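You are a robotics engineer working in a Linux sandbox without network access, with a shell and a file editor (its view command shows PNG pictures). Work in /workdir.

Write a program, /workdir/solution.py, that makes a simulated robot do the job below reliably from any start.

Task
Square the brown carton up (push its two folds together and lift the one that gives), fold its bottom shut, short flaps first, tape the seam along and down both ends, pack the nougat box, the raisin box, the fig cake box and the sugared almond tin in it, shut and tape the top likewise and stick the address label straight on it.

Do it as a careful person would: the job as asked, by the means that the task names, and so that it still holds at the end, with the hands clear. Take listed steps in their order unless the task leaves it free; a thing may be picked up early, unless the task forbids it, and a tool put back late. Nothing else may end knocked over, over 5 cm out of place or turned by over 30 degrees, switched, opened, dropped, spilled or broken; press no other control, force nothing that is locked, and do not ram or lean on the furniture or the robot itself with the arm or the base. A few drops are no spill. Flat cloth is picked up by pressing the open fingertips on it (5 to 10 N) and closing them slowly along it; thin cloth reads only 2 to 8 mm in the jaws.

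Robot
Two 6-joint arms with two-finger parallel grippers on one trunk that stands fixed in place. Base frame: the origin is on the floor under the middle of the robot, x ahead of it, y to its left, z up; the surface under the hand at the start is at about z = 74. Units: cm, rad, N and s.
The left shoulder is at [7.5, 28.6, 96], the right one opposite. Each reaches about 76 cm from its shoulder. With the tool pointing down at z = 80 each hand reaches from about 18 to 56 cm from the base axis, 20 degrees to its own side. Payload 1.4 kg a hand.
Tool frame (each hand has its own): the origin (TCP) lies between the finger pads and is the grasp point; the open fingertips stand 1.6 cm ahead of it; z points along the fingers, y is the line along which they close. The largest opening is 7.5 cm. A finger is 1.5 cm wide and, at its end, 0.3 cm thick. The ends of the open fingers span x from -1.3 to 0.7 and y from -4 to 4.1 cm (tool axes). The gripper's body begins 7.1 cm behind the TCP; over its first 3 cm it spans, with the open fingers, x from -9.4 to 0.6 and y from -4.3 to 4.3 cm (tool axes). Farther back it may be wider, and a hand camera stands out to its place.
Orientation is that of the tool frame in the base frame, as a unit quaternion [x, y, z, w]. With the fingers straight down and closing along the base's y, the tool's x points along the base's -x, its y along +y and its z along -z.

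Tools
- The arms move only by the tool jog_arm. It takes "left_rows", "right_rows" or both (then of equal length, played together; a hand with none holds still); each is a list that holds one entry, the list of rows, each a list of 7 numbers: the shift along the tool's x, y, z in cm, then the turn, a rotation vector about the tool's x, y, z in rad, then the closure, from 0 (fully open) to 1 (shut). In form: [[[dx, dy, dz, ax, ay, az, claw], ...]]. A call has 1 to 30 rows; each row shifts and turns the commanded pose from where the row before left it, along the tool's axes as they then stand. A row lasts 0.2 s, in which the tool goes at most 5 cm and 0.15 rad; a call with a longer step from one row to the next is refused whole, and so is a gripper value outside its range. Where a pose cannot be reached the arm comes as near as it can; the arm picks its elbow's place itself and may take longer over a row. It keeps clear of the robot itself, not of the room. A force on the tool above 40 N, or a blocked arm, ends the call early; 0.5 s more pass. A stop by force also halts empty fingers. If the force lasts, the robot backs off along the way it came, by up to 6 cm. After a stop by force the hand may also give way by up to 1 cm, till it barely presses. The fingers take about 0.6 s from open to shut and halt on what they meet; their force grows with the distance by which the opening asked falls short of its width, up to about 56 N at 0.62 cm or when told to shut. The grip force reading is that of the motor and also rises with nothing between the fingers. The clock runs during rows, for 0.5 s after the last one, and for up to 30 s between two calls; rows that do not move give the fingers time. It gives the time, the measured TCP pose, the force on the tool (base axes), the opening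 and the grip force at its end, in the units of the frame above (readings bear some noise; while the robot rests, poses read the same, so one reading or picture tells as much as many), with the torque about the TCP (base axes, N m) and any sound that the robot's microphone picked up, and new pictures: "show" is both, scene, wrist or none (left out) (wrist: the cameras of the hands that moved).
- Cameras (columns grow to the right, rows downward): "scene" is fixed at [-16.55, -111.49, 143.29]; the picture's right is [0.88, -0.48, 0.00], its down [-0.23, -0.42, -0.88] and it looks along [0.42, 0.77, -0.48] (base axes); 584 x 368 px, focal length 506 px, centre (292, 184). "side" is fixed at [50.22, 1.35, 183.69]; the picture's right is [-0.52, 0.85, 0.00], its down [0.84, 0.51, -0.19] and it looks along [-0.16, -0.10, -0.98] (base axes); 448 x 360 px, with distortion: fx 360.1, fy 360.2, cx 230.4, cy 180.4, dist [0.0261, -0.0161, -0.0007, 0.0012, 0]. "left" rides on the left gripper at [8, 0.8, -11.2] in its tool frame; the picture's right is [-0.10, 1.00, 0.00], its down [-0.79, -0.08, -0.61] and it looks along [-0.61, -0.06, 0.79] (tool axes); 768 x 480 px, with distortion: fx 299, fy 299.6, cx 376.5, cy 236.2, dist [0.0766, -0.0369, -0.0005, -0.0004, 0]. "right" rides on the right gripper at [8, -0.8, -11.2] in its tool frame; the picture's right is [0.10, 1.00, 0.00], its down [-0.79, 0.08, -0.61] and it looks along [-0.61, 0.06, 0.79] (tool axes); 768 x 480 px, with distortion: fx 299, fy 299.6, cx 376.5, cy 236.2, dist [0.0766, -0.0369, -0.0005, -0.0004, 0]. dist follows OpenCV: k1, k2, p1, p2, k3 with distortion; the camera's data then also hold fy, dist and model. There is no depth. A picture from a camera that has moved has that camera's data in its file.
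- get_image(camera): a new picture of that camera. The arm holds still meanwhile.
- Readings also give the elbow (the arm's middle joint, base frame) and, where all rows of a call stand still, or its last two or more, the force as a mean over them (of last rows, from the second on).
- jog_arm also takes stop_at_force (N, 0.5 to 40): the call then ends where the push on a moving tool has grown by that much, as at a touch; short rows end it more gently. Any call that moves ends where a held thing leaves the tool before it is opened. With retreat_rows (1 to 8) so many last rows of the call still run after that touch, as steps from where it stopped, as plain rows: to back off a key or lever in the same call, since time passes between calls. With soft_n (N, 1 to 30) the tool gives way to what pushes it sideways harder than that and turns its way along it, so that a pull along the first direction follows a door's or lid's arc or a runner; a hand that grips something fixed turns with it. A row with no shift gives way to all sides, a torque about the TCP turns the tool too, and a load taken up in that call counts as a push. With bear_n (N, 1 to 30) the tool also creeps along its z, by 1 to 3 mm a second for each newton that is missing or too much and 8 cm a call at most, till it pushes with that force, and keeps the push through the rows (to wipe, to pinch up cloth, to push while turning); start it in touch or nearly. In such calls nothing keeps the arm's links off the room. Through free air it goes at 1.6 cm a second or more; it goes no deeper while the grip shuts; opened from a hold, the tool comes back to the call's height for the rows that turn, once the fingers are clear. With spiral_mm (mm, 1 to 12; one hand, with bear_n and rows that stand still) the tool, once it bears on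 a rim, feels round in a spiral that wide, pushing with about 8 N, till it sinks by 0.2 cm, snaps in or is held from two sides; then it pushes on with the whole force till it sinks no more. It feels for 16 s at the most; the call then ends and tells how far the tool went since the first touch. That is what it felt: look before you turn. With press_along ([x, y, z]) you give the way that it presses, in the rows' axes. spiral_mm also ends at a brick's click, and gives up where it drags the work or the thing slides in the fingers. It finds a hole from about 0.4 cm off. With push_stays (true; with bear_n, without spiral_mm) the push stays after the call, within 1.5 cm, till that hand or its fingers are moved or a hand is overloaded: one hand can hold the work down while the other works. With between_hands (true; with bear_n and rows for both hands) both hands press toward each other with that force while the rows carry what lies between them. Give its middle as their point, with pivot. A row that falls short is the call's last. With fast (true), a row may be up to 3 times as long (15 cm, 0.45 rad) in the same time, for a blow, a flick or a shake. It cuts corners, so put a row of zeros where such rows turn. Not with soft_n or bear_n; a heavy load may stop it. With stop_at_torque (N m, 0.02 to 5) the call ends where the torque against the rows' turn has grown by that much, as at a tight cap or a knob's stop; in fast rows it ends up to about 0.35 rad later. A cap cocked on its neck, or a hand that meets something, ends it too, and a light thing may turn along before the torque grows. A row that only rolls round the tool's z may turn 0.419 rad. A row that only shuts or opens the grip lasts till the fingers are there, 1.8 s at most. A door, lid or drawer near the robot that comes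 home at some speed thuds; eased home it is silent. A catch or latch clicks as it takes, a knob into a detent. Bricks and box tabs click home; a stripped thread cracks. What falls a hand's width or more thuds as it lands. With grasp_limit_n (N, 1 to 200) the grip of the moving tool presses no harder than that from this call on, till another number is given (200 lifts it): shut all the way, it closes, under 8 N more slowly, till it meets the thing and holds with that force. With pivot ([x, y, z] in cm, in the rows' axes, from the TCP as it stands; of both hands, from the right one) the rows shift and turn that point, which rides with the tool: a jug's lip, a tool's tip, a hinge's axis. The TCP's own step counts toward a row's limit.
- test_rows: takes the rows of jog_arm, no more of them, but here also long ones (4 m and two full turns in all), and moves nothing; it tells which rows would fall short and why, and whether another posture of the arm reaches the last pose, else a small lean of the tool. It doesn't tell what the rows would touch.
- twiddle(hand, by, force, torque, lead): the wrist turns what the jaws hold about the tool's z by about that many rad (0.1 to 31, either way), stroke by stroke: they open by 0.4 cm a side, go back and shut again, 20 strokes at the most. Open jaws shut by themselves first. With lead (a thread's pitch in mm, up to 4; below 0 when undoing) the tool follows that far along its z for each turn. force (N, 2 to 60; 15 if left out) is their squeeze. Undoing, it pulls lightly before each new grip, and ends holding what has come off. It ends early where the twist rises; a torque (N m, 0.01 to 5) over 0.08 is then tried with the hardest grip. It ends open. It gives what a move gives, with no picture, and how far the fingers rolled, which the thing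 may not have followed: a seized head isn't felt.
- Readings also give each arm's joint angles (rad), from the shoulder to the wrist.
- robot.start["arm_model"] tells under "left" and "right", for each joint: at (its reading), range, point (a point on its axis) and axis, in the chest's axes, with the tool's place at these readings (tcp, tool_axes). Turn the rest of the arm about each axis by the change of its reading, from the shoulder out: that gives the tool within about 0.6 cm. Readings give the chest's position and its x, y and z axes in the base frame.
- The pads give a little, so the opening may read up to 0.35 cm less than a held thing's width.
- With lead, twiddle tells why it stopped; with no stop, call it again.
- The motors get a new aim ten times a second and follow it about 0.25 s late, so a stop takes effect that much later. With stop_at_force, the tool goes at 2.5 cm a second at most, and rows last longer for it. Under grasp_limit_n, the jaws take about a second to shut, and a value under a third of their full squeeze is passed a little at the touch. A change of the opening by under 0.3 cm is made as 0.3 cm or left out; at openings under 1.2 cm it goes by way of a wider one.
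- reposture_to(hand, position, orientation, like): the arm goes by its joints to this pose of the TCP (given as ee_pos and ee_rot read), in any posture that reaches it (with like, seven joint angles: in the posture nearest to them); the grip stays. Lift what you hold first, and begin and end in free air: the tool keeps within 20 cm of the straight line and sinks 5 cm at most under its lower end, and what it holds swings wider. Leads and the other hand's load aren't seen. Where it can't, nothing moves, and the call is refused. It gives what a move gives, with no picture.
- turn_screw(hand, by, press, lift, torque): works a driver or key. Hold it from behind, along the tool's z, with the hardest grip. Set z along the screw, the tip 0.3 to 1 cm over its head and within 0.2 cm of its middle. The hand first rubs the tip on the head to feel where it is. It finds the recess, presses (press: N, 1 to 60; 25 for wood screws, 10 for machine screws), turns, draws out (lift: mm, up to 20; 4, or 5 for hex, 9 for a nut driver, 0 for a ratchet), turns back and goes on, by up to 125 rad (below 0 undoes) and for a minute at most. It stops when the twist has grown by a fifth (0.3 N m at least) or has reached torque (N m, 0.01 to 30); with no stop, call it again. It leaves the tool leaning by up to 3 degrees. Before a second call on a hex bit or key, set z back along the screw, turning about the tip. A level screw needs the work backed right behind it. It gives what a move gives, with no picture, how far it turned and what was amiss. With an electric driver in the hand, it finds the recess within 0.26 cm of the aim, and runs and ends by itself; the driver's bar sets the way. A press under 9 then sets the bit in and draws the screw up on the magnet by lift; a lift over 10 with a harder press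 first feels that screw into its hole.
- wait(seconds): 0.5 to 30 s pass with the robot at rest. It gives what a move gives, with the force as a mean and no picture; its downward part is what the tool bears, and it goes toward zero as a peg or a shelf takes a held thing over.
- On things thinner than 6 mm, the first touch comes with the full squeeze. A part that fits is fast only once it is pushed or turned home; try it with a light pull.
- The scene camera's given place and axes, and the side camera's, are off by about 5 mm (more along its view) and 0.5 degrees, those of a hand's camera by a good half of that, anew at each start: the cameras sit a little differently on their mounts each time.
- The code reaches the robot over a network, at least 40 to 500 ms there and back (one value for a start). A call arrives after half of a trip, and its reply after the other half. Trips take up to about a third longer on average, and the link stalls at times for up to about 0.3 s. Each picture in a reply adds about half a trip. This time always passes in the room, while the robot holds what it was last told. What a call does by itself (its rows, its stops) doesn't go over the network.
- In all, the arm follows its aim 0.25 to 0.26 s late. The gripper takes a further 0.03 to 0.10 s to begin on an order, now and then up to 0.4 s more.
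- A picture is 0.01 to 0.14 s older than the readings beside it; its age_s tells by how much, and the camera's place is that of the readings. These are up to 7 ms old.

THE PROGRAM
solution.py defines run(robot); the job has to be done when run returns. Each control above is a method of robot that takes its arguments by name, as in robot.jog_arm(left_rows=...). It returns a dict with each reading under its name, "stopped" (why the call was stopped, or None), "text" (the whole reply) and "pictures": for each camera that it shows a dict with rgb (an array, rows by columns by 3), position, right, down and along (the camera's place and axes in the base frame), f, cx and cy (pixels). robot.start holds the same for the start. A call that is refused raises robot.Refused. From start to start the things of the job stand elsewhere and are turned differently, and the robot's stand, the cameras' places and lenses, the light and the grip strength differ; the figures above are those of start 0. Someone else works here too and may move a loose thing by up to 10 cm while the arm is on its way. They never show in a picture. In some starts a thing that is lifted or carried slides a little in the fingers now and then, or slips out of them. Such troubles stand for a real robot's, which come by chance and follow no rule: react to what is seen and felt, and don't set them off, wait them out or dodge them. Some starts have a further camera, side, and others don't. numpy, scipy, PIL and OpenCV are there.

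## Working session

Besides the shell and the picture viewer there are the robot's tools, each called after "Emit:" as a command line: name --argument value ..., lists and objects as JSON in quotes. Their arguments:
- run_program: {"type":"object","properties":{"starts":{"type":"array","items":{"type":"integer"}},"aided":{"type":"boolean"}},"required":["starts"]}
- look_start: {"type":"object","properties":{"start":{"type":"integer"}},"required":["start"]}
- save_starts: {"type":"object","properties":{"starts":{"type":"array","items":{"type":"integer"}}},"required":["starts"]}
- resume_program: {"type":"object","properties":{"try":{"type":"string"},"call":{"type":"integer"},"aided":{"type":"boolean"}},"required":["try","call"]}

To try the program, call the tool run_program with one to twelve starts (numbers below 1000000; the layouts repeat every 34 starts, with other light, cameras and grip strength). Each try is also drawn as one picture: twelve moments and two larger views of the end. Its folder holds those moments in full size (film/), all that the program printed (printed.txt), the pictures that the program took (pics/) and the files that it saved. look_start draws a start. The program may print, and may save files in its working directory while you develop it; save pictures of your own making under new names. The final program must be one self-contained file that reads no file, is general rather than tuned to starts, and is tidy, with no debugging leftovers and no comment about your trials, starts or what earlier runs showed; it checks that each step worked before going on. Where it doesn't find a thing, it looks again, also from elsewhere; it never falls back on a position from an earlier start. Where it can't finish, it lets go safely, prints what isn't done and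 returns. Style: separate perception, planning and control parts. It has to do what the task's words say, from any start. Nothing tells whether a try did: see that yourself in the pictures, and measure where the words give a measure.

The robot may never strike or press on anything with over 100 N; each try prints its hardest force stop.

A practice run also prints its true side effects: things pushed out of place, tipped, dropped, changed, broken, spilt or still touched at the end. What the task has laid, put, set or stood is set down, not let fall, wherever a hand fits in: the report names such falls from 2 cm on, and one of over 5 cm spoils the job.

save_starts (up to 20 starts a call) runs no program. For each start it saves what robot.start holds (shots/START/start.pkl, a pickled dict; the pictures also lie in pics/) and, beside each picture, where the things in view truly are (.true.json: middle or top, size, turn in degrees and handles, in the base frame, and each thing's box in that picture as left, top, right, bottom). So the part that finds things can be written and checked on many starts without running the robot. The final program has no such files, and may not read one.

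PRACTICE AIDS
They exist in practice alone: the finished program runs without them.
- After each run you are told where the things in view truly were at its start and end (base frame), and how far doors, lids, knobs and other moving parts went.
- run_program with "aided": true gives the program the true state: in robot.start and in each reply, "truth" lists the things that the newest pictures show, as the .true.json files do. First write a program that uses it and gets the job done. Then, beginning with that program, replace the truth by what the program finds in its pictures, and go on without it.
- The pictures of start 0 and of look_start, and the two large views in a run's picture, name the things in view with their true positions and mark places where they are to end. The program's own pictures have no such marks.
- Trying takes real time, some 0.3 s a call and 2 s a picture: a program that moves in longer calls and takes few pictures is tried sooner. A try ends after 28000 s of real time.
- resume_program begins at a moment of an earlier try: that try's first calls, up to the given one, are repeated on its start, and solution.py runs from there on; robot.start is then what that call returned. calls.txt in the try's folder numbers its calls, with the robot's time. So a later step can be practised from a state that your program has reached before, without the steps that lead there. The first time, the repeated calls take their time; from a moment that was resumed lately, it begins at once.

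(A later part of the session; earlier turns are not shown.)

```bash
cd /workdir; sed -n 1,400p src/g_plans.py
```

```text
# ======================================================================================================================
# Planning: the stances of each step, and where on the table they have room
# ======================================================================================================================
EDGE, FINGER_ROOM = vec(0.5, 0, 1.6), 3.6


def footprint(place, length=LENGTH + 2 * BOARD, width=WIDTH + 2 * BOARD):
    """The room over a rectangle on the table."""
    return Block(place, (length, width, 200))


def rim(blocks):
    """Points along the blocks' edges."""
    t = np.linspace(0, 1, 6)[:, None, None]
    return np.vstack([b.pose @ ((b.form[2][:, 0] * t + b.form[2][:, 1] * (1 - t)) * b.half).reshape(-1, 3) for b in blocks])


def shortfall(have, need, scale):
    return np.maximum(need - np.ravel(have), 0) / scale


class Plan:
    """A step at a place of the carton (x along it). FREE: the numbers that it may choose, with usual value and leeway."""
    FREE = {}
    OPENING, SPARE, OVERHANG, LEFTMOST = 3.0, 2.4, 0.0, 19.0
    thing, lack = 'carton', 0.0

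    def __init__(self, place=None, **given):
        self.place = place
        vars(self).update({name: usual for name, (usual, _) in self.FREE.items()}, **given)

    def at(self, place):
        moved = copy.copy(self)
        moved.place = place
        return moved

    def follow(self, world):
        """Takes over where the thing is now believed to be."""
        self.place = world.place(self.thing)

    def stances(self):
        """Key stances, each a pose or push for one hand or both."""
        return []

    def footprints(self):
        """The room that the carton takes up in this step."""
        return [footprint(self.place)]

    def own(self, hand):
        return hand_balls(self.OPENING)

    def obstacles(self, world):
        return world.blocks(self.thing, *GOODS)

    def wants(self, world):
        """What the stances lack in reach and room; 1 is a slight lack, 4 is none left."""
        stances, blocks, wants, led = self.stances(), self.obstacles(world), [], {}
        for hand in HANDS:
            poses = {i: stance[hand] for i, stance in enumerate(stances) if hand in stance}
            if poses:
                room = Room(world, hand, self.own(hand), blocks)
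                q, margins = map(np.array, zip(*map(room.posture, poses.values())))
                led[hand] = dict(zip(poses, q + [strain(hand, pose) for pose in poses.values()]))
                centres, radii = room.balls(q)
                wants += [shortfall(margins, 0.16, 0.04), shortfall(room.trunk_gaps(np.array(list(led[hand].values()))), 1.5, 0.5),
                          shortfall((distances(blocks, centres).min(-1) - radii).min(1), self.SPARE, self.SPARE / 4),
                          shortfall((centres[..., 2] - TABLE - radii)[:, 19:].min(1), 1.2, 0.3)]
        pairs = [i for i, stance in enumerate(stances) if len(stance) == 2]
        if pairs:
            wants.append(shortfall(arms_apart(*(np.array([led[hand][i] for i in pairs]) for hand in HANDS)), 3.2, 0.6))
        return np.concatenate(wants + [self.crowding(world)])

    def crowding(self, world):
        """What the carton lacks in room among the things, within the table's edges and beside the place for the goods."""
        if not self.footprints():
            return np.zeros(0)
        low = rim(world.blocks('carton', *GOODS))
        low = low[low[:, 2] < TABLE + 9]
        return shortfall([(block.distance(low).min() - 2.4, world.spare(rim([block])).min() + self.OVERHANG,
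                           (self.LEFTMOST - rim([block])[:, 1].max()) / 4) for block in self.footprints()], 0, 0.6)

    def taken(self, world):
        """Balls (x, y, z, radius) that the arms take up in this step."""
        balls = []
        for hand, pose in (item for stance in self.stances() for item in stance.items()):
            room = Room(world, hand, self.own(hand))
            centres, radii = room.balls(room.posture(pose)[0])
            balls.append(np.c_[centres[0], radii])
        return np.vstack(balls)


def tune(world, plans, leeway=()):
    """Sets the plans' free numbers and, given a leeway, their common place (x, y, yaw); gives the worst lack left."""
    free = [(plan, name, *values) for plan in plans for name, values in plan.FREE.items()]
    first, moves = plans[0].place, len(leeway)
    place_of = lambda steps: on_table(*(vec(*first.p[:2], first.yaw) + steps * leeway))

    def residuals(steps):
        for (plan, name, usual, spread), step in zip(free, steps[moves:]):
            setattr(plan, name, usual + spread * step)
        for plan in plans if moves else ():
            plan.place = place_of(steps[:3])
        return np.concatenate([steps] + [plan.wants(world) for plan in plans])

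    starts = np.zeros((1, moves + len(free)))
    if moves and residuals(starts[0]).max() > 2:
        grid = np.array([(x, y, turn) for x in np.arange(-1.2, 1.3, 0.4) for y in np.arange(-2.8, 2.9, 0.35) for turn in (-2, -1, 0, 1)])
        crowded = np.array([max(plan.at(place_of(at)).crowding(world).max() for plan in plans) for at in grid])
        grid = grid[crowded < crowded.min() + 3]
        starts = np.pad(grid[np.random.default_rng(0).permutation(len(grid))[:80]], ((0, 0), (0, len(free))))
        starts = starts[np.argsort([norm(residuals(steps)) for steps in starts])]
    found = []
    while len(starts) and len(found) < 5:
        steps = starts[0]
        starts = starts[norm(starts - steps) > 1.1]
        if len(steps):
            steps = optimize.least_squares(residuals, steps, bounds=(-3, 3), ftol=1e-2, xtol=1e-2, max_nfev=25).x
        found.append(steps)
        if residuals(steps)[len(steps):].max() < 0.8:
            break
    steps = min(found, key=lambda steps: norm(residuals(steps)))
    plans[0].lack = residuals(steps)[len(steps):].max()
    return plans[0].lack


def best_of(world, plans, enough=0.3):
    """The first of the plans that lacks next to nothing, else the one that lacks least."""
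    tried = []
    for plan in plans:
        plan.lack = plan.wants(world).max()
        if plan.lack < enough:
            return plan
        tried.append(plan)
    return min(tried, key=lambda plan: plan.lack)


def suits(world, plan):
    """Whether the carton stands about as well for the plan where it is as at the plan's place."""
    place = world.place('carton')
    return (place.gap(plan.place) < vec(0.8, 0.05)).all() or tune(world, [plan.at(place)]) < max(1.5, plan.lack + 0.6)


class Sliding(Plan):
    """Fingertips press on the flat carton, at the given points of it, and slide it from start toward the place."""
    FREE = dict(bow_x=(0, 3), bow_y=(0, 3), bow_turn=(0, 0.1))
    OPENING, OVERHANG = 0.0, 7.0
    SIZE, PRESS = (24.6, 37.4), 5.0
    points, shares = {}, np.linspace(0, 1, 9)[1:-1]

    def pose(self, share):
        """The carton at that share of its way; one hand alone does not turn it."""
        bow, turn = 4 * share * (1 - share), wrap(self.place.yaw - self.start.yaw) * (len(self.points) != 1)
        x, y, _ = self.start.toward(self.place, share).p + bow * vec(self.bow_x, self.bow_y, 0)
        return on_table(x, y, self.start.yaw + turn * (share + bow * self.bow_turn))

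    def follow(self, world):
        self.start = world.place('carton')

    def pressing(self, share, z=0.7, force=0.0):
        stance = {}
        for hand, point in self.points.items():
            side, at = (1 if hand == 'left' else -1), self.pose(share) @ vec(*point, z)
            out, way = at - ARM_BASE[hand], self.pose(share + 0.02) @ vec(*point, z) - at
            own = vec(-0.25, 0.3 * side, 1.6)
            R = rot(Z, heading(out)) @ rot(Y, -np.interp(norm(out[:2]), (44, 68), (22, 54))) @ down(-90 * side)
            stance[hand] = Push(tip_at(at, R, own), force * (0.35 * unit(way) - Z), own)
        return stance

    def stances(self):
        return [self.pressing(share, 0.7, self.PRESS) for share in self.shares] if self.points else []

    def footprints(self):
        return [footprint(self.pose(share), *self.SIZE) for share in self.shares if 0 < share < 1]

    def stroke(self, world):
        """The plan for the points under which the carton gets farthest, with the shares of the way that it gets."""
        ring = [vec(x, y) for x in (-9, 0, 9) for y in (-15, -7, 7, 15) if x or abs(y) > 7]
        leftward = lambda point: (self.start.R[:2, :2] @ point)[1]
        options = [dict(left=point, right=-point) for point in sorted(ring, key=leftward, reverse=True) if leftward(point) > 0]
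        options += [{hand: vec(0, 0)} for hand in HANDS]
        worst, turn, strokes = max(tune(world, [self]) + 0.5, 3.0), abs(wrap(self.place.yaw - self.start.yaw)), []
        for points in options:
            stroke, gone, lacks = copy.copy(self), [], []
            stroke.points = points
            for share in np.linspace(0, 1, 9):
                stroke.shares = [share]
                tips = np.array([push @ push.own for push in stroke.pressing(share).values()])
                lacks.append(np.r_[stroke.wants(world), shortfall(world.spare(tips), 3, 0.5)].max())
                if lacks[-1] > worst:
                    break
                gone.append(share)
            stroke.shares = gone
            if len(gone) > 1:
                useful = len(points) == 2 or norm(self.place.p - self.start.p) > 2.5
                strokes.append((gone[-1] * (1 if len(points) == 2 else 0.4 if turn > 3 else 1.1) * useful - 0.02 * max(lacks[:len(gone)]), stroke))
        return max(strokes, key=lambda scored: scored[0])[1] if strokes else None


class Squaring(Plan):
    """The left fingers pin a flap of the flat carton's lower side; the right ones push the right fold in and lift it."""
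    FREE = dict(rim_tilt=(55, 3), pin_tilt=(42, 3), lift_tilt=(8, 7), left_tilt=(69, 3), right_tilt=(69, 3))
    OPENING = 0.0
    # The wall's angle; then the pushes toward the hinge and across the wall, the radius, the fingers' lean and their x.
    CRACK = np.array([(0, 5, 0, 15.2, 24, -4), (5, 5.5, 1, 15.2, 28, -4), (12, 5, 1, 15.2, 36, -4),
                      (25, 3.5, 1, 15.2, 52, -4), (32, 2.5, 1, 14.9, 55, -3.6)])
    LIFT = np.array([(5, 0, 0, 14.6, 32, -4), (13, 1.5, 1, 14.1, 42, -4), (25, 1, 1, 13.8, 54, -4), (45, 0.5, 1, 13.4, 60, -3),
                     (65, 0, 1, 12.7, 60, 0.5), (87, 0, 1, 11.7, 54, 4), (138, 0, 1, 11.7, 34, 4)])
    LOWER_TIP, LEFT_TIP, RIGHT_TIP = vec(-0.25, -FULL_GAP / 2, 1.6), vec(-0.25, 0.3, 1.6), vec(-0.25, -0.3, 1.6)

    @property
    def fold(self):
        """On the table under the lower side's right fold, at the bottom flaps' hinge."""
        return self.place @ Pose((-HEIGHT / 2, -3.5, 0))

    def follow(self, world):
        super().follow(world)
        self.opened = 90 - next(iter(world.rest('carton')), 88)

    def rim(self, x, z):
        """The open jaws' lower finger, which is thin enough for the rim that the lower flap shows beyond the upper one."""
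        return self.fold @ tip_at((x, 14.5, z), rot(Y, -self.rim_tilt) @ down(-90), self.LOWER_TIP)

    def pin(self, x, z):
        return self.fold @ tip_at((x, 9, z), rot(Y, -self.pin_tilt) @ down(-90), self.LEFT_TIP)

    def edge(self, y, z, lean=24, x=-4):
        return self.fold @ tip_at((x, y, z), rot(X, lean) @ down(0, self.lift_tilt), self.RIGHT_TIP)

    def lift(self, angle, force=1.0, felt=(-15.3, 0.3), table=LIFT):
        """The right hand with the wall raised so far; felt is the y and z at which it would meet the flat fold."""
        inward, across, radius, lean, x = (np.interp(angle, table[:, 0], column) for column in table.T[1:])
        c, s = cos_sin(angle)
        pose = self.edge(felt[0] + 15.2 - radius * c, felt[1] + radius * s, lean, x)
        return Push(pose, force * self.fold.R @ (vec(0, s, c) * across + vec(0, c, -s) * inward), self.RIGHT_TIP)

    def under(self, angle):
        """The right hand beside the wall that stands so far up."""
        return self.lift(max(min(angle, 87) - 9, 5), 0, (-17.2, 0.3))

    def stances(self):
        pinned = Push(self.pin(-6, 0.7), -9 * Z, self.LEFT_TIP)
        sequel = Upending(start=self.fold @ Pose((HEIGHT / 2 + 0.8, LENGTH / 2, 0)), left_tilt=self.left_tilt, right_tilt=self.right_tilt)
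        return [dict(left=self.rim(-9, 0.2), right=self.edge(-17.5, 0.3)), dict(left=self.pin(-9, 1.5), right=self.under(13)),
                *sequel.first_stances(), *(dict(left=pinned, right=self.lift(angle)) for angle in (13, 25, 45, 87, 138))]

    def footprints(self):
        return [footprint(self.place @ Pose((0.2, 3.9, 0)), 23, 42.8), footprint(self.fold @ Pose((-9, 12, 0)), 3, 8)]


class Upending(Plan):
    """Both hands pinch the side flaps of the lying carton (at start, x away from its mouth) and roll it onto its far end."""
    FREE = dict(left_tilt=(69, 3), right_tilt=(69, 3), left_retilt=(60, 6), right_retilt=(60, 4))
    HALF, DEPTH, GRIP, LEAN, TURN = SHORT_WALL, 22.3, 6.2, 0, -90
    OPENING = 3.4

    @property
    def mouth(self):
        return self.start @ Pose(X * -10)

    @property
    def end(self):
        return self.place.spun(self.TURN) @ Pose(X * (self.GRIP + self.HALF - LONG_WALL - SHORT_WALL + BOARD / 2))

    def rolled(self, turn, second, lift=0.0, back=0.0):
        """The hands with the carton rolled so far, in their first grip or in their second, which they take at 50 degrees."""
        c, s = cos_sin(turn)
        under = self.mouth.toward(self.end, np.interp(turn, (0, 50, 90), (0, 0.5, 1))) if turn else self.mouth
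        tilts = (self.left_retilt + 50, self.right_retilt + 50) if second else (self.left_tilt, self.right_tilt)
        return {hand: (under @ tip_at((0, side * self.HALF, self.DEPTH * s + self.GRIP * c + lift),
                                      rot(Y, turn - tilt) @ rot(X, -side * self.LEAN) @ down())).ahead(-back)
                for hand, side, tilt in zip(HANDS, (1, -1), tilts)}

    def follow(self, world):
        shear = math.radians(world.rest('carton')[0])
        self.start = world.place('carton') @ Pose((0.8, WIDTH / 2 - (self.GRIP - BOARD) * math.tan(shear), 0))

    def first_stances(self):
        return [self.rolled(0, False, 0, 3.6)]

    def stances(self):
        return [*self.first_stances(), self.rolled(50, False), self.rolled(50, True), self.rolled(90, True, 1), self.rolled(90, True, 0, 5)]


class Righting(Upending):
    """The same for the carton that lies on a short wall with its bottom shut."""
    FREE = dict(Upending.FREE, left_tilt=(60, 4), right_tilt=(60, 4))
    HALF, DEPTH, GRIP, LEAN, TURN = LONG_WALL, 15.2, 11.0, 9, 0

    def follow(self, world):
        self.start = world.place('carton')


class Bringing(Plan):
    """One hand pinches an upright flap of the open carton (at start) and draws the carton to the place."""
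    OPENING = 5.0

    @classmethod
    def options(cls, place, start, hinge):
        return (cls(place, start=start, hand=hand, grip=Pose(R=rot(Z, 90 * flap - 90)) @ tip_at(
                    (0, (SHORT_WALL, LONG_WALL)[flap % 2], hinge + 4.8), down(roll, tilt)))
                for tilt in (15, 30, 0, 45) for flap in (1, 3, 0, 2) for hand in HANDS[::-1] for roll in (0, 180))

    def follow(self, world):
        self.start = world.place(self.thing)

    def way(self):
        return [self.start.toward(self.place, share).shifted(Z * 0.4) @ self.grip for share in np.linspace(0, 1, 6)]

    def stances(self):
        way = self.way()
        return [{self.hand: pose} for pose in (way[0].ahead(-5), *way, way[-1].ahead(-5))]


class Drawing(Bringing):
    """The right hand draws the tape gun (at start) to the place by the end of its handle."""
    OPENING, SPARE = 6.5, 1.0
    thing, hand = 'gun', 'right'

    @classmethod
    def options(cls, place, start):
        return (cls(place, start=start, grip=GUN_ROLLER @ gun_grip(tilt, -25.5)) for tilt in (45, 38, 52))

    def footprints(self):
        return []


class Folding(Plan):
    """Stances on the upper flaps, whose hinges are at the given height. Flaps 0 to 3 are those at +x, +y, -x and -y."""
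    BENT = 24

    @property
    def across(self):
        return self.place.spun(-90)

    def long_pinch(self, flap, angle, lead=0.0, up=0.0):
        """The right hand's pinch on the end of a long flap that is bent in so far."""
        side = flap - 2
        tilt = 75 if flap == 3 and self.hinge == BOTTOM_UP else 68
        hinge = self.across @ Pose((LONG_WALL * side, -8.9 if flap == 3 else -7.8, self.hinge), rot(Y, -angle * side))
        return hinge @ tip_at((0, 0, 4.3 + up), rot(Y, -lead * side) @ down(90, tilt))

    def leaving(self, flap):
        """The way of the opened fingers off a long flap that has sprung back."""
        return [self.long_pinch(flap, 41, 0, 1.5).ahead(-2), self.long_pinch(flap, 40, 0, 4.5).ahead(-3.6)]

    def pair(self, frame, half, hinge, x, orientations, angle, force, out, up):
        """Both hands' open jaws on the backs of the flaps at the frame's left and right, which are folded so far."""
        c, s = cos_sin(angle)
        own = vec(-1 + 1.5 * ramp(angle, 30, 60), 0, 1.6)
        point = lambda side: (x, side * (half + out - 5.8 * s + 0.2 * c), hinge + up + 5.8 * c + 0.2 * s)
        force = force * ramp(angle, 25, 50)
        return {hand: Push(frame @ tip_at(point(side), R, own), frame.R @ vec(0, -side * c, -s) * force, own)
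                for hand, side, R in zip(HANDS, (1, -1), orientations)}


class Tucking(Folding):
    """With the carton across: the short flaps are creased and folded, and the near long flap is bent over them."""
    FREE = dict(crease_tilt=(36, 6), left_lean=(22, 7), right_lean=(3, 7), left_tilt=(36, 5), hold_lean=(10, 6))
    creasers = {0: 'left', 2: 'left'}

    def short_pinch(self, flap, angle, back=0.0):
        side = 1 - flap
        hinge = self.across @ Pose((1.8, SHORT_WALL * side, self.hinge - HINGE_DROP), rot(X, angle * side))
        return (hinge @ tip_at((0, 0, 4.8), down(0, self.crease_tilt))).ahead(-back)

    def shorts(self, angle, force=0.0, out=0.0, up=0.0):
        orientations = rot(Y, -self.left_lean) @ down(-90, self.left_tilt), rot(Y, -self.right_lean) @ down(90, 45)
        return self.pair(self.across, SHORT_WALL, self.hinge - HINGE_DROP, 0, orientations, angle, force, out, up)

    def hold(self, x, y, z, lean=0.0):
        """The left fingers' slanted edge laid over both short flaps."""
        return self.across @ tip_at((x, y, self.hinge + z), rot(Y, -self.hold_lean - lean) @ rot(X, -44) @ down(90), vec(-1, 0, 1.6))

    def stances(self):
        return [*({hand: self.short_pinch(flap, *at)} for flap, hand in self.creasers.items() for at in ((0, 5.8), (0, 0), (52, 0))),
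                self.shorts(22, 0, 4.5, 1), self.shorts(55, 3.1), self.shorts(120, 3.1),
                dict(left=self.hold(2.5, 14, 5, 15), right=self.long_pinch(1, 0)), dict(left=self.hold(3, -6, 4.5)),
                dict(left=Push(self.hold(3.2, -6, -1.2), -2.5 * Z), right=self.long_pinch(1, 38, 2)),
                *(dict(right=self.long_pinch(*at).ahead(-back)) for at, back in (((1, 0), 6.5), ((1, 70, 2), 0), ((3, 0, 6), 6.5), ((3, 0), 0)))]


def gun_grip(tilt, along):
    """The right hand's pose on the gun's handle, from the roller."""
    c, s = cos_sin(tilt)
    return Pose((along, HANDLE_Y, -0.6), aim(vec(s, 0, -c), vec(-1, 0, -1)))


class Sealing(Folding):
    """With the carton lengthwise: the second long flap is bent, both are folded and held, and the tape is rolled on."""
    FREE = dict(lean=(20, 6), weigh_tilt=(48, 3), weigh_x=(-6.5, 0.6), grip_tilt=(30, 6), grip_along=(-18.6, 1.0), shift=(7, 3),
                side_yaw=(-50, 10))
    ROLLER, LEG, HALFWAY, WEIGHT = 1.25, 5.2, 3.0, 15.0
    FAR_LEG = [(-LEG, 10), (-3.2, 13), (-1.2, 20)]
    END = SHORT_WALL + BOARD / 2 + ROLLER
    GUN_BALLS = np.array([(0, 0, 1.5, 1.7), (0, 0, -1.5, 1.7), (-4, 2, 0, 3.5), (-10.1, 5.7, 0, 6.2), (-20, 3, 0, 2), (-26.5, 3, 0, 2.3)])
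    held = None

    @property
```

```bash
cd /workdir; cat src/h_rig.py src/i_eyes.py src/k_job.py
```

```text
# ======================================================================================================================
# Control: the arms and the cameras
# ======================================================================================================================
class Trouble(Exception):
    """A step has not gone as it should."""


def check(condition, trouble):
    if not condition:
        raise Trouble(trouble)


class Aim:
    """What an arm is asked for in one row: a reading, the joints' lead for its push, and the closure."""

    def __init__(self, pose, lead, claw):
        self.pose, self.lead, self.claw = pose, lead, claw
        self.command, self.drift, self.trim = pose, np.zeros(6), np.zeros(3)


class Arm:
    """One arm's readings, and the commands that bring its soft, rubbing joints where they are wanted."""

    def __init__(self, hand):
        self.hand, self.aim, self.point = hand, None, TIP
        self.weight, self.weight_at, self.load = 0.0, TIP, np.zeros((0, 4))

    def read(self, reply):
        self.at = Pose(reply[self.hand + '_ee_pos'], Rotation.from_quat(reply[self.hand + '_ee_rot']).as_matrix())
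        self.force, self.gap = np.array(reply[self.hand + '_contact_force'], float), reply[self.hand + '_finger_gap']
        if self.aim is None:
            self.aim = Aim(self.at, np.zeros(6), float(np.clip(1 - self.gap / FULL_GAP, 0, 1)))

    def carry(self, weight=0.0, at=TIP, balls=np.zeros((0, 4))):
        self.weight, self.weight_at, self.load = weight, at, balls

    def forget(self):
        """The robot has set its command to where the tool is."""
        self.aim = Aim(self.at, np.zeros(6), self.aim.claw)

    @property
    def error(self):
        """From the fingertips, or the point that works, to where it should be."""
        return self.aim.pose @ self.point - self.at @ self.point

    def command(self, aims):
        """Works out each aim's command, which leads the joints by their friction, the load and the push."""
        last, q_last = self.aim, solve_arm(self.hand, self.aim.pose)[0]
        for aim_ in aims:
            q = solve_arm(self.hand, aim_.pose)[0]
            aim_.drift = np.clip(last.drift + (q - q_last) / 0.004, -1, 1)
            aim_.trim = last.trim * math.exp(-norm(aim_.pose.p - last.pose.p) / 15)
            friction = vec(0.004, 0.006 + 0.0002 * norm((aim_.pose.p - ARM_BASE[self.hand])[:2]), 0.009, 0.007, 0.008, 0.006)
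            lead = friction * aim_.drift + aim_.lead + strain(self.hand, Push(aim_.pose, Z * self.weight, self.weight_at))
            aim_.command = (tool_pose(self.hand, q + lead) @ tool_pose(self.hand, q).inv() @ aim_.pose).shifted(aim_.trim)
            last, q_last = aim_, q
        return aims


class Rig:
    """Both arms and the cameras. Poses are the true ones; the world knows how they read."""

    def __init__(self, robot, world):
        self.robot, self.world, self.heard = robot, world, ''
        self.arms = {hand: Arm(hand) for hand in HANDS}
        self.take(robot.start)
        pictures = robot.start['pictures']
        self.fixed_cameras = [name for name in pictures if name not in HANDS]
        self.mounts = {hand: View(hand, pictures[hand]).pose.inv() @ self.arms[hand].at for hand in HANDS}

    def take(self, reply):
        if 'left_ee_pos' in reply:
            for arm in self.arms.values():
                arm.read(reply)
        self.heard += str(reply.get('heard') or '')
        return reply

    def call(self, name, **arguments):
        try:
            return self.take(getattr(self.robot, name)(**arguments))
        except self.robot.Refused as refusal:
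            raise Trouble(f'the robot refused a call ({refusal})') from None

    def wait(self, seconds):
        self.call('wait', seconds=seconds)

    def view(self, name, picture=None):
        """A new picture of that camera, or a given one, made ready for fitting."""
        view = View(name, picture or self.call('get_image', camera=name)['pictures'][name])
        view.arms = [block for hand in HANDS for block in arm_blocks(hand, self.at(hand), self.arms[hand].gap)]
        if name in HANDS:
            view.tool = view.pose @ self.mounts[name]
            seen_from = view.tool @ self.at(name).inv()
            view.arms = [block.moved(seen_from) for block in view.arms]
        self.world.balance(view)
        return view

    def at(self, hand):
        return self.world.tool(hand, self.arms[hand].at)

    def goal(self, hand):
        return self.world.tool(hand, self.arms[hand].aim.pose)

    def gap(self, hand):
        return self.arms[hand].gap

    def move(self, left=None, right=None, speed=8.0, rest=1, **options):
        """Follows waypoints: each a pose or push, a closure, or a pair of both. Then rests for some rows."""
        ways = {hand: way if isinstance(way, list) else [way] for hand, way in zip(HANDS, (left, right)) if way is not None}
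        tracks = {hand: [self.arms[hand].aim] for hand in ways}
        for i in range(max(map(len, ways.values()))):
            ends = {hand: self.next_aim(hand, tracks[hand][-1], way[i] if i < len(way) else ()) for hand, way in ways.items()}
            count = math.ceil(max(self.rows_between(tracks[hand][-1], end, speed) for hand, end in ends.items()))
            for hand, end in ends.items():
                start = tracks[hand][-1]
                tracks[hand] += [Aim(start.pose.toward(end.pose, t), start.lead + (end.lead - start.lead) * t, end.claw)
                                 for t in np.linspace(0, 1, count + 1)[1:]]
        self.play({hand: track[1:] for hand, track in tracks.items()}, rest, options)

    def both(self, stances, **how):
        self.move([stance['left'] for stance in stances], [stance['right'] for stance in stances], **how)

    def next_aim(self, hand, last, waypoint):
        pose, lead, claw = last.pose, last.lead, last.claw
        for part in waypoint if isinstance(waypoint, tuple) else (waypoint,):
            if isinstance(part, Pose):
                pose, lead = self.world.reading(hand, part), strain(hand, part)
            else:
                claw = float(part)
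        return Aim(pose, lead, claw)

    @staticmethod
    def rows_between(start, end, speed):
        distance, angle = start.pose.gap(end.pose)
        return max(1, 5 * distance / speed - 1e-6, angle / 0.1, abs(end.lead - start.lead).max() / 0.02)

    def play(self, tracks, rest, options):
        """Sends the aims as rows, both hands' together, in calls of 30 at most."""
        tracks = {hand: self.arms[hand].command(track + [copy.copy(track[-1]) for _ in range(rest)]) for hand, track in tracks.items()}
        steps, last = [], {hand: self.arms[hand].aim for hand in tracks}
        for aims in (dict(zip(tracks, row)) for row in zip(*tracks.values())):
            count = math.ceil(max(1, *(np.max(last[hand].command.gap(aims[hand].command) / vec(4.9, 0.148)) for hand in aims)))
            for t in np.linspace(0, 1, count + 1)[1:]:
                steps.append({hand: copy.copy(aims[hand]) for hand in aims})
                for hand in aims:
                    steps[-1][hand].command = last[hand].command.toward(aims[hand].command, t)
            last = aims
        for part in np.array_split(steps, math.ceil(len(steps) / 30)):
            self.jog(part, options)

    def jog(self, steps, options):
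        rows = {}
        for hand in steps[0]:
            aims = [self.arms[hand].aim] + [step[hand] for step in steps]
            changes = [(a.command.inv() @ b.command, b.claw) for a, b in zip(aims, aims[1:])]
            rows[hand + '_rows'] = [[[*map(float, d.p), *map(float, rotvec(d.R)), claw] for d, claw in changes]]
        reply = self.call('jog_arm', **rows, **options)
        for hand, aim_ in steps[-1].items():
            self.arms[hand].aim = aim_
        short = {hand: norm(self.arms[hand].error) for hand in steps[0] if hand + ' hand out of reach' in reply['text']}
        for hand in HANDS if reply['stopped'] else short:
            self.arms[hand].forget()
        check(not reply['stopped'], reply['stopped'])
        check(max(short.values(), default=0) < 2.5, 'a hand fell short of its goal')

    def grip(self, force, *hands):
        """Shuts the jaws."""
        self.move(**dict.fromkeys(hands, 1), rest=6, grasp_limit_n=force)

    def settle(self, *hands, within=0.15, tries=2):
        """In free air: trims the commands till the tools stand at their goals."""
        for _ in range(tries):
            off = [hand for hand in hands if within < norm(self.arms[hand].error) < 2.2]
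            for hand in off:
                self.arms[hand].aim.trim = self.arms[hand].aim.trim + self.arms[hand].error
            if off:
                self.move(**dict.fromkeys(off, ()))

    def reach(self, speed=6.0, **ways):
        """Moves through free air and settles."""
        self.move(**ways, speed=speed)
        self.settle(*ways)

    def track(self, tries=3, within=0.5, speed=6.0, **goals):
        """In touch: goes to the goals and leans the commands on till the tools are there; gives the error left."""
        for _ in range(tries):
            self.move(**goals, speed=speed)
            error = max(norm(self.arms[hand].error) for hand in goals)
            for hand in goals:
                self.arms[hand].aim.trim = self.arms[hand].aim.trim + 0.8 * self.arms[hand].error
            if error < within:
                break
        return error

    def lift(self, height, *hands):
        """Stops pushing, where the tools have got to, and raises them."""
        for hand in hands:
            self.arms[hand].aim.trim = np.zeros(3)
        self.move(**{hand: [self.at(hand).shifted(Z * z) for z in (0.4, height)] for hand in hands})

    def room(self, hand, gap=None, save=()):
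        """The arm's room, with its jaws that far open, among the things, save the named ones, and beside the other arm."""
        balls = lambda arm, opening=None: np.r_[hand_balls(arm.gap if opening is None or arm.weight else opening), arm.load]
        idle = Room(self.world, other(hand), balls(self.arms[other(hand)]))
        centres, radii = idle.balls(solve_arm(other(hand), self.arms[other(hand)].at)[0])
        return Room(self.world, hand, balls(self.arms[hand], gap), self.world.blocks(*save), (centres[0], radii))

    def apart(self, hand, goal):
        """The room between the arms if this one went to the goal."""
        reads = {side: self.world.reading(hand, goal) if side == hand else self.arms[side].at for side in HANDS}
        return arms_apart(*(solve_arm(side, read)[0] for side, read in reads.items()))[0]

    def travel(self, hand, goal, claw=None, save=()):
        """Goes to the goal by a way that keeps clear of everything."""
        arm = self.arms[hand]
        claw = arm.aim.claw if claw is None else claw
        room = self.room(hand, FULL_GAP * (1 - claw), save)
        read = self.world.reading(hand, goal)
        start, (end, stretch) = solve_arm(hand, arm.aim.pose)[0], solve_arm(hand, read)
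        check(min(stretch, *(end - JOINT_LOW), *(JOINT_HIGH - end)) > 0, f'the {hand} hand cannot reach its place')
        path = next(filter(None, (room.route(start, end, spare) for spare in (5, 3, 1.5, 0.6))), None)
        check(path, f'there is no way for the {hand} hand')
        self.play({hand: [Aim(pose, np.zeros(6), claw) for pose in room.paced(path)]}, 1, {})

    def feel(self, hand, way, reach):
        """Creeps along a line till something holds the tool back, and gives the pose on the line at which it does."""
        arm, start, idle = self.arms[hand], self.goal(hand), self.arms[hand].force
        for gone in np.arange(0.25, reach, 0.25):
            if arm.error @ way < 0.36:
                arm.aim.trim = arm.aim.trim + 0.7 * (arm.error - way * (arm.error @ way))
            self.move(**{hand: start.shifted(way * gone)}, speed=2.5)
            if arm.error @ way > 0.6 or (idle - arm.force) @ way > 3.5:
                return self.goal(hand).shifted(-way * (arm.error @ way))
        raise Trouble(f'the {hand} hand felt nothing')

    def skim(self, hand, way, reach, hover):
        """Touches the table, then creeps along just over it; gives the pose at which an edge stops it, or None."""
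        arm = self.arms[hand]
        self.settle(hand)
        idle, gone = arm.force, 0.0
        start = self.feel(hand, -Z, 3.0).shifted(Z * hover)
        self.move(**{hand: [start.shifted(Z * 0.8), start.shifted(Z * 0.15)]}, speed=4)
        for _ in range(math.ceil(reach / 0.3) + 6):
            load, error = arm.force - idle, start.shifted(way * gone) @ TIP - self.at(hand) @ TIP
            if load[2] > 4 and error[2] > 0.12:
                arm.aim.trim = arm.aim.trim + Z * 0.3
            elif gone > 0.5 and (error @ way > 0.7 or -load @ way > 3.5):
                return start.shifted(way * (gone - error @ way))
            else:
                arm.aim.trim = arm.aim.trim + Z * 0.7 * (error[2] if gone else error[2] + 0.1)
                gone += 0.3
            if gone > reach:
                break
            self.move(**{hand: start.shifted(way * gone)}, speed=2.5)
        return None


def look_pose(hand, x, y, z, yaw, tilt, roll):
    """A pose of the left hand from which it looks over the table, or the like one of the right hand."""
    side = 1 if hand == 'left' else -1
    return tip_at((x, side * (y + 4) - 4, z), down(side * yaw, tilt) @ rot(Z, side * roll))


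class Eyes:
    """Takes pictures, from the places that it takes, and brings the world up to date with them."""
    REST = (28, 30, 101, -15, 18, 0)
    ROUNDS = ([(36, 28, 97, 0, 8, 0), (38, 24, 95, -20, 20, 70), (47, 14, 95, -22, 42, 0), (40, 18, 96, -10, 15, -70), REST],
              [(46, 36, 99, 5, 30, 0), (44, 8, 99, -25, 25, -40), (32, 14, 97, -20, 2, 30), REST])

    def __init__(self, rig, world):
        self.rig, self.world = rig, world

    def rest(self, *hands):
        for hand in hands:
            if not self.resting(hand):
                self.rig.travel(hand, look_pose(hand, *self.REST))

    def resting(self, hand):
        return norm(self.rig.goal(hand).p - look_pose(hand, *self.REST).p) < 2

    def views(self, *hands):
        return [self.rig.view(name) for name in (*hands, *self.rig.fixed_cameras)]

    def see(self, name, *hands, guesses=()):
        """Looks at a thing with these hands' cameras and the fixed ones; gives the views, or None if it does not show."""
        world, views = self.world, self.views(*hands)
        if world.update(views, name, guesses):
            return views
        shape, numbers = world.shapes[name], world.belief[name]
        if shape is LOOKS[name][0] and len(numbers) == 3:
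            if world.find(views, name):
                return views
            world.put(name, shape, numbers, np.full(3, 2.0))
        return None

    def seek(self, name, guesses=()):
        """Looks for a thing from one place after another, with the hands that are empty."""
        hands = [hand for hand in HANDS if not self.rig.arms[hand].weight]
        for look in (self.REST, *self.ROUNDS[0][:-1], *self.ROUNDS[1][:-1]):
            for hand in hands:
                with contextlib.suppress(Trouble):
                    self.rig.travel(hand, look_pose(hand, *look[:2], max(look[2], 101), *look[3:]), 0)
            if self.see(name, *hands, guesses=guesses):
                return
        raise Trouble(f'the {name} is not to be seen')

    def survey(self):
        """Finds all the things, and on the way learns how far the hands are from their readings."""
        rig, world = self.rig, self.world
        first = [rig.view(name, picture) for name, picture in rig.robot.start['pictures'].items()]
        for name in ('carton', 'table', 'poster'):
            world.find(first, name)
        for looks in self.ROUNDS:
            views = {hand: [] for hand in HANDS}
            for look in looks:
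                for hand in HANDS[::-1]:
                    rig.travel(hand, look_pose(hand, *look), 0)
                    views[hand].append(rig.view(hand))
                if world.shapes:
                    world.learn(world.fit([views[hand][-1] for hand in HANDS], list(world.shapes)))
            fixed = self.views()
            for name in (name for name in LOOKS if name not in world.shapes):
                world.find(views['left' if name in ('table', 'feeder', *GOODS) else 'right'] + fixed, name)
            if len(world.shapes) == len(LOOKS):
                world.floor = TABLE
                return
        raise Trouble('not found: ' + ', '.join(name for name in LOOKS if name not in world.shapes))


# ======================================================================================================================
# The job
# ======================================================================================================================
class Job:
    def __init__(self, robot):
        self.world = World()
        self.rig = Rig(robot, self.world)
        self.eyes = Eyes(self.rig, self.world)
        self.erecting, self.closing, self.filling, self.taping, self.sticking = self.skills = [
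            skill(self.rig, self.eyes) for skill in (Erecting, Closing, Filling, Taping, Sticking)]

    def prepare(self):
        self.eyes.survey()
        schedule = Schedule(self.world)
        for skill in self.skills:
            skill.schedule = schedule

    def steps(self):
        """What is to be done, in words and as calls."""
        erecting, closing, filling, taping, sticking = self.skills
        step = lambda words, action, *arguments: (words, partial(action.__self__.insist, action, *arguments))
        shutting = lambda end, hinge: [
            step(f'crease one short {end} flap', closing.crease, hinge, 2),
            step(f'crease the other short {end} flap', closing.crease, hinge, 0),
            step(f'fold the short {end} flaps', closing.fold_shorts, hinge),
            step(f'bend one long {end} flap in', closing.tuck, hinge),
            step(f'bend the other long {end} flap in', closing.turn_and_bend, hinge),
            step(f'fold the long {end} flaps', closing.fold_longs, hinge),
            step(f'tape the {end}', taping.tape, hinge),
            step('put the tape gun back', taping.put_back, hinge)]
        return [('find the things', self.prepare), ('clear the work area', filling.clear),
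                step('square the carton up', erecting.square), step('stand it bottom up', erecting.upend),
                *shutting('bottom', BOTTOM_UP),
                step('lay it on its end', erecting.topple), step('stand it top up', erecting.right),
                *(step(f'pack the {name}', filling.pack, name) for name in Packing.SLOTS),
                *shutting('top', TOP_UP),
                step('take the label', sticking.peel), ('stick the label on', sticking.stick),
                ('clear the hands', partial(self.eyes.rest, *HANDS))]

    def let_go(self):
        """Sets down what the hands carry, and takes them out of the way."""
        self.taping.back_off()
        actions = [self.taping.put_back] + [partial(self.filling.park, name) for name in GOODS if name in self.world.held]
        for action in actions + [partial(self.eyes.rest, hand) for hand in HANDS]:
            with contextlib.suppress(Trouble):
                action()


def run(robot):
    job = Job(robot)
    steps = job.steps()
    for done, (_, action) in enumerate(steps):
        try:
            action()
        except Trouble as trouble:
            job.let_go()
            print(f'Stopped: {trouble}. Not done: ' + '; '.join(words for words, _ in steps[done:-1]) + '.')
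            return
    print('Done.')
```

```bash
cd /workdir; sed -n 400,720p src/g_plans.py
```

```text
    @property
    def grip(self):
        return self.held or gun_grip(self.grip_tilt, self.grip_along)

    def follow(self, world):
        super().follow(world)
        self.held = (world.place('gun') @ GUN_ROLLER).inv() if 'gun' in world.held else None

    @property
    def pushed(self):
        return self.at(self.place @ Pose(X * self.shift))

    @property
    def drag(self):
        """What it takes to slide the carton, which is packed once its top is up."""
        return 2.8 if self.hinge == TOP_UP else 0.6

    def longs(self, angle, force=0.0, out=0.0, up=0.0):
        orientations = [rot(Y, -self.lean) @ down(-90 * side, 47) for side in (1, -1)]
        return self.pair(self.place, LONG_WALL, self.hinge, -2, orientations, angle, force, out, up)

    def weigh(self, z, force=0.0, back=0.0, aside=0.0):
        """The left hand's open jaws astride the seam, near its near end."""
        pose = self.place @ tip_at((self.weigh_x - back, aside, self.hinge + z), down(0, self.weigh_tilt), EDGE)
        return Push(pose, -Z * force, EDGE)

    def release(self):
        return [self.weigh(1), self.weigh(2.5, 0, 2.5), self.weigh(4, 0, 3, 13)]

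    def side_hold(self, z, force=0.0):
        return Push(self.place @ tip_at((-5, 5.8, self.hinge + z), down(self.side_yaw, 48), EDGE), -Z * force, EDGE)

    def roller(self, x, z, slope, ahead=0.0, press=0.0):
        """The right hand with the gun's roller over the seam, z above the lid, and the handle so far from upright."""
        c, s = cos_sin(slope)
        frame = Pose((x, 0, self.hinge + 0.2 + z), np.column_stack([(s, 0, -c), (c, 0, s), -Y]))
        return Push(self.place @ frame @ self.grip, self.place.R @ vec(ahead, 0, -press), self.grip.inv().p)

    def gun_fetches(self, place):
        """Plans for taking the gun from the place, and from ever nearer ones at which it points more away from the arm."""
        outward = unit((place.p - ARM_BASE['right']) * (1, 1, 0))
        turn = wrap(heading(outward) - place.yaw)
        return (Fetching(place.shifted(-outward * by).spun(np.clip(turn, -4 * by, 4 * by)), thing='gun', hand='right',
                         grip=GUN_ROLLER @ self.grip) for by in (0, 2, 3, 4, 5, 6, 8, 10))

    def gun_load(self):
        return np.c_[self.grip.inv() @ self.GUN_BALLS[:, :3], self.GUN_BALLS[:, 3]]

    def stances(self):
        end, pushed, weigh = self.END, self.pushed, self.weigh(0.2, self.WEIGHT)
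        hold, slid, halfway = pushed.side_hold(0.2, self.WEIGHT), self.at(self.place @ Pose(X * -0.4)), self.roller(self.HALFWAY, self.ROLLER, 24, 0, 6)
        return [dict(right=self.long_pinch(3, 0)), dict(right=self.long_pinch(3, 70, 2)), dict(right=self.leaving(3)[-1]),
                self.longs(22, 0, 4.5, 1), self.longs(60, 4.8), self.longs(84, 4.8), dict(left=self.weigh(7)), dict(left=weigh, right=self.roller(end + 1.0, *self.FAR_LEG[0])),
                dict(left=weigh, right=self.roller(end, *self.FAR_LEG[0], -4.5)), dict(left=weigh, right=self.roller(end - 2.7, self.ROLLER, 33, 0, 4)),
                *(dict(left=pose, right=halfway) for pose in (weigh, *self.release()[:2])),
                dict(left=self.release()[2], right=slid.roller(2 - end, self.ROLLER, 42, 0, 5)),
                dict(right=slid.roller(-end - 0.5, -1.6, 43)), dict(left=hold, right=pushed.roller(-end - 1, -2, 55)),
                dict(left=hold, right=pushed.roller(-end, -self.LEG, 55, 6)), dict(left=hold, right=pushed.roller(-end - 3.8, -self.LEG, 35)),
                *self.sequel(pushed.place @ Pose(X * 1.0)).first_stances()]

    def footprints(self):
        return [footprint(self.place), footprint(self.pushed.place @ Pose(X * 1.5))]

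    def obstacles(self, world):
        return world.blocks('carton', 'gun', *GOODS)

    def wants(self, world):
        camera = GUN_ROLLER @ self.grip @ hand_balls(0)[-1, :3]
        return np.r_[super().wants(world), shortfall(camera[2], 3.6, 0.3)]


class Toppling(Plan):
    """The open jaws' outer pads squeeze the upturned carton (at start) near its near end and lift it; it swings onto its far wall."""
    FREE = dict(first_tilt=(68, 4), last_tilt=(20, 7))
    OPENING = FULL_GAP
    INSET, GRIP = 3.0, 12.5

    @classmethod
    def starting(cls, start):
        return cls(start=start)

    def follow(self, world):
        self.start = world.place('carton')

    def hands(self, frame, share, out=0.0, force=0.0, back=0.0):
        R = rot(Y, -self.first_tilt - (self.last_tilt - self.first_tilt) * share)
        stance = {}
        for hand, side in zip(HANDS, (1, -1)):
            own = vec(-0.25, 3.75 * side, 1.5)
            pose = frame @ tip_at(Y * side * (LONG_WALL + BOARD / 2 + out), R @ rot(X, -42 * side) @ down(), own)
            stance[hand] = Push(pose.ahead(-back), -frame.R[:, 1] * side * force, own)
        return stance

    def taking(self, *how):
        return self.hands(self.start @ Pose((self.INSET - SHORT_WALL - BOARD / 2, 0, self.GRIP)), 0, *how)

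    def hanging(self, share, ahead, z, *how):
        """On the way to, or at, the place where the carton is to lie."""
        under = (self.start @ Pose(X * (self.INSET - SHORT_WALL - BOARD / 2))).toward(self.place @ Pose(X * (ahead - 1.3)), share)
        return self.hands(under.shifted(Z * z), share, *how)

    def lifting(self, share, force):
        top = math.hypot(2 * SHORT_WALL + BOARD - self.INSET, self.GRIP) + 2.0
        return self.hanging(share, 5.5, self.GRIP + (top - self.GRIP) * share, 0, force)

    def lowering(self, ahead, z, *how):
        return self.hanging(1, ahead, 2 * SHORT_WALL + BOARD - self.INSET + z, *how)

    def first_stances(self):
        return [self.taking(0.8, 0, 5), self.taking(0, 6)]

    def stances(self):
        sequel = Righting(start=self.place)
        return [*self.first_stances(), self.lifting(0.5, 6), self.lifting(1, 6), self.lowering(0, 0, 0, 6), self.lowering(0, 0, 1, 0, 6),
                *sequel.first_stances()]

    def footprints(self):
        return [footprint(self.place @ Pose(X * -3.6), 17.4), footprint(self.place @ Pose(X * 4), 20)]


def label_pinch(x, z, yaw, tilt=68):
    return tip_at((x, 0, z), down(yaw, tilt) @ rot(Z, 90))


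class Peeling(Plan):
    """The left hand pinches the end of the label that sticks out of the feeder, and lifts it off."""
    FREE = dict(tilt=(68, 6), yaw=(0, 8), back=(1.0, 0.25))
    thing = 'feeder'

    def pinch(self, back=0.0, up=0.0):
        return self.place @ label_pinch(1.6 - LABEL[0] / 2 - back, FEEDER_HEIGHT + up, self.yaw, self.tilt)

    def way(self):
        return [self.pinch(back * self.back, up) for back, up in ((0.6, 1), (2.1, 3.5), (4.1, 7.5), (7.1, 11.5))]

    def stances(self):
        return [dict(left=pose) for pose in (self.pinch(5.5, 1), self.pinch(), *self.way())]

    def obstacles(self, world):
        return world.blocks('feeder')

    def footprints(self):
        return []


class Labelling(Plan):
    """The left hand lays the label on the shut carton's left flap; the right fingers pin it and sweep it flat."""
    FREE = dict(sweep_yaw=(55, 10))
    SPOT = Pose((0, 3.0, TOP_UP + 0.25))
    yaw = 0.0

    def lay(self, x, z):
        return self.place @ self.SPOT @ label_pinch(x, z, self.yaw)

    def sweep(self, x, z, force=0.0, aside=0.0):
        return Push(self.place @ self.SPOT @ tip_at((x, -aside, z), down(self.sweep_yaw, 42), EDGE), -Z * force, EDGE)

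    def stances(self):
        return [dict(left=self.lay(-2.6, 8), right=self.sweep(4, 4, 0, 9)), dict(left=self.lay(-4.3, 0.9), right=self.sweep(3.5, 0, 5)),
                dict(left=self.lay(-9.9, 3.5), right=self.sweep(0, 0, 5)), dict(right=self.sweep(-5, 0, 5))]

    first_stances = stances


def goods_grip(name, along, tilt):
    """The left hand's pose on one of the goods, from its foot."""
    return tip_at((along, 0, max(0.9, GOODS[name][0][2] - (2.4 if name == TIN else 1.8))), down(0, tilt))


def goods_load(name, grip):
    length, width, height = GOODS[name][0]
    return np.array([(*(grip.inv() @ vec(x, 0, height / 2)), math.hypot(width, height) / 2 + 0.3)
                     for x in vec(-1, 0, 1) * (length - width) / 2])


def claim(world, name):
    """The room that one of the goods needs for the fingers that take it."""
    length, width, _ = GOODS[name][0]
    size = (width + 6, width + 6, 50) if name == TIN else (length + 3, width + 2 * FINGER_ROOM, 50)
    return Block(world.place(name), size)


class Fetching(Plan):
    """A hand takes a thing from the place, or sets it down there; grip is its pose from the thing."""
    OPENING, SPARE = FULL_GAP, 1.0
    hand, twist = 'left', Pose()

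    @classmethod
    def options(cls, world, thing, grips):
        """For each grip and each turn that leaves the thing alike; last, a little askew, so that the jaws turn the thing."""
        place = world.place(thing)
        facing = heading(place.p - ARM_BASE['left']) - place.yaw
        spins = sorted(range(0, 360, 15 if thing == TIN else 180), key=lambda spin: abs(wrap(spin - facing)))
        for skew, grip, spin in itertools.product((0,) if thing == TIN else (0, 15, -15), grips, spins):
            twist = Pose().spun(spin) @ Pose(X * grip.p[0]).spun(skew) @ Pose(X * -grip.p[0])
            yield cls(place @ twist, thing=thing, grip=grip, twist=twist)

    @property
    def pose(self):
        return self.place @ self.grip

    @property
    def hover(self):
        return self.pose.shifted(Z * 3).ahead(-4)

    def follow(self, world):
        self.place = world.place(self.thing) @ self.twist

    def stances(self):
        return [{self.hand: pose} for pose in (self.pose, self.hover, self.pose.shifted(Z * 7))]

    def obstacles(self, world):
        return world.blocks(self.thing)

    def footprints(self):
        return []


class Packing(Plan):
    """The left hand sets the goods side by side on the carton's floor."""
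    # For each, in packing order: its x, y and lean as it is let go, and the grip's place along it and tilt.
    SLOTS = {'nougat box': (-3.5, -4.0, -15, 1.5, -12), 'fig cake box': (-4.7, 1.7, -4, 2.5, -14),
             'raisin box': (4.7, 1.7, -5, 2.6, -14), TIN: (6.2, -3.9, -14, 0, -24)}
    OPENING = 6.0
    held = {}

    def follow(self, world):
        super().follow(world)
        self.held = {name: world.place(name).inv() for name in world.held}

    def grip(self, name):
        return self.held.get(name) or goods_grip(name, *self.SLOTS[name][3:])

    def way(self, name):
        """The thing's foot, from above the flaps down to its slot."""
        x, y, lean = self.SLOTS[name][:3]
        side = -1.5 + 0.35 * (y + 1.5) + lean * 0.07
        steps = [(-2.5, 22.3, -22), (-2.5, 19.3, -22), (side - 0.5, 12, min(lean, -10)), (side + 0.3, 8.5, min(lean, -5)),
                 (y, 4.2 if name == TIN else 3.6, lean), (y, 0.5, lean)]
        return [self.place @ Pose((x, y, z + abs(cos_sin(lean)[1]) * 2.6), rot(X, lean) @ rot(Z, 180 * (x > 0))) for y, z, lean in steps]

    def stances(self):
        return [dict(left=foot @ self.grip(name)) for name in self.SLOTS for foot in self.way(name)[1:]]


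class Schedule:
    """The plans of all the steps, each at the place where it has most room, and the part of the table that they need."""

    def __init__(self, world):
        def placed(leeway, *plans):
            tune(world, plans, vec(*leeway))
            return plans[0]

        self.square = placed((8, 10, 12), Squaring(on_table(49.5, -9, 0)))
        self.upend = Upending(start=self.square.fold @ Pose((HEIGHT / 2 + 0.8, LENGTH / 2, 0)))
        self.tuck = {BOTTOM_UP: placed((5, 5, 8), Tucking(on_table(41.5, -3.5, 64), hinge=BOTTOM_UP), self.upend),
                     TOP_UP: placed((5, 5, 8), Tucking(on_table(41.5, -3.5, 64), hinge=TOP_UP))}
        self.seal = {BOTTOM_UP: placed((5, 6, 10), Sealing(on_table(46, -11, 0), hinge=BOTTOM_UP, sequel=Toppling.starting)),
                     TOP_UP: placed((5, 6, 10), Sealing(on_table(47, -12, 0), hinge=TOP_UP, sequel=Labelling))}
        self.topple = placed((5, 6, 10), Toppling(on_table(47.3, -4, 0), start=self.seal[BOTTOM_UP].pushed.place @ Pose(X)))
        self.right = placed((5, 6, 10), Righting(on_table(44, -4, 10), start=self.topple.place))
        self.pack = placed((6, 8, 12), Packing(on_table(40, -2.5, 55)))
        self.slide = placed((), Sliding(self.square.place, start=world.place('carton')))
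        plans = [self.square, self.upend, *self.tuck.values(), *self.seal.values(), self.topple, self.right, self.pack]
        moves = [(self.right, self.pack)] + [(self.tuck[hinge], self.seal[hinge]) for hinge in self.tuck]
        self.footprints = [block for plan in plans + [self.slide] for block in plan.footprints()]
        self.footprints += [footprint(a.place.toward(b.place, share)) for a, b in moves for share in (0.3, 0.6)]
        balls = np.vstack([plan.taken(world) for plan in plans])
        self.balls = balls[balls[:, 2] - balls[:, 3] < TABLE + 9]

    def room(self, points):
        """From the points to what the carton and the arms will take up."""
        arms = spatial.distance.cdist(points.reshape(-1, 3), self.balls[:, :3]) - self.balls[:, 3]
        return np.minimum(distances(self.footprints, points).min(-1), arms.min(1).reshape(points.shape[:-1]))

    def packing_grip(self, world, name):
        return best_of(world, Fetching.options(world, name, [self.pack.grip(name)]))

    def in_the_way(self, world, name):
        return self.room(rim(world.blocks_of(name))).min() < 2.0

    def parking(self, world, name, for_long):
        """The plan for setting the thing in the hand down at a free place, if possible one from which it can be packed."""
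        grip, later = world.place(name).inv(), copy.deepcopy(world)
        if for_long:
            later.expect('carton', self.pack.place, shape=partial(standing_carton, TOP_UP), rest=np.zeros(5))
        best = None
        for lack, spot in self.spots(world, name, math.degrees(math.acos(-grip.R[2, 2])), for_long):
            if best and best.lack < lack + 0.3:
                break
            put = Fetching(spot, thing=name, grip=grip)
            later.expect(name, spot, rest=())
            again = min(self.packing_grip(later, name).lack, 4 if for_long else 99)
            put.lack = max(lack, put.wants(world).max(), again * (0.35 if for_long else 1))
            best = put if not best or put.lack < best.lack else best
        return best

    def spots(self, world, name, tilt, for_long):
        """Places for a thing that is held with that tilt, with what they lack: the best, and those toward the corner, first."""
        length, width, height = GOODS[name][0]
        grid = np.stack(np.meshgrid(np.arange(20, 66.0), np.arange(2, 62.0), np.arange(-90, 91, 30)), -1).reshape(-1, 3)
        out = grid[:, :2] - ARM_BASE['left'][:2]
        reach, askew = norm(out), abs(np.degrees(np.arctan2(out[:, 1], out[:, 0])) - grid[:, 2])
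        fits = (reach > 24 + 0.2 * tilt) & (reach < 45 + 0.4 * tilt) & (askew < 95 - 1.2 * tilt)
        places = [on_table(*spot) for spot in grid[fits]]
        outline = np.array([(u * length / 2, v * width / 2, 1) for u in np.linspace(-1, 1, 5) for v in (-1, 0, 1)])
        fingers = np.array([(x, v * (width / 2 + FINGER_ROOM), 1) for x in (-2.5, 0, 2.5) for v in (-1, 1)])
        outline, fingers = (np.array([place @ points for place in places]) for points in (outline, fingers))
        others = world.blocks(name, 'carton') if for_long else world.blocks(name)
        claims = [claim(world, thing) for thing in GOODS if thing in world.shapes and thing != name]
        lacks = [(1.5 - world.spare(outline).min(1)) / 0.5, (2 - distances(others, outline).min((1, 2))) / 0.5,
                 -distances(others, fingers).min((1, 2)) / 0.4, np.clip(reach[fits] - 44, 0, 1.2)]
        lacks += [-block.distance(outline).min(1) / 0.4 for block in claims]
        if for_long:
            lacks.append((3 - self.room(outline + Z * (height - 1)).min(1)) / 0.7)
        lacks = np.max(lacks, 0)
        order = np.argsort(lacks + (grid[fits] @ vec(1, -1, 0) * for_long + askew[fits] / 10) / 200)
        return [(lacks[i], places[i]) for i in order[:200]]
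```

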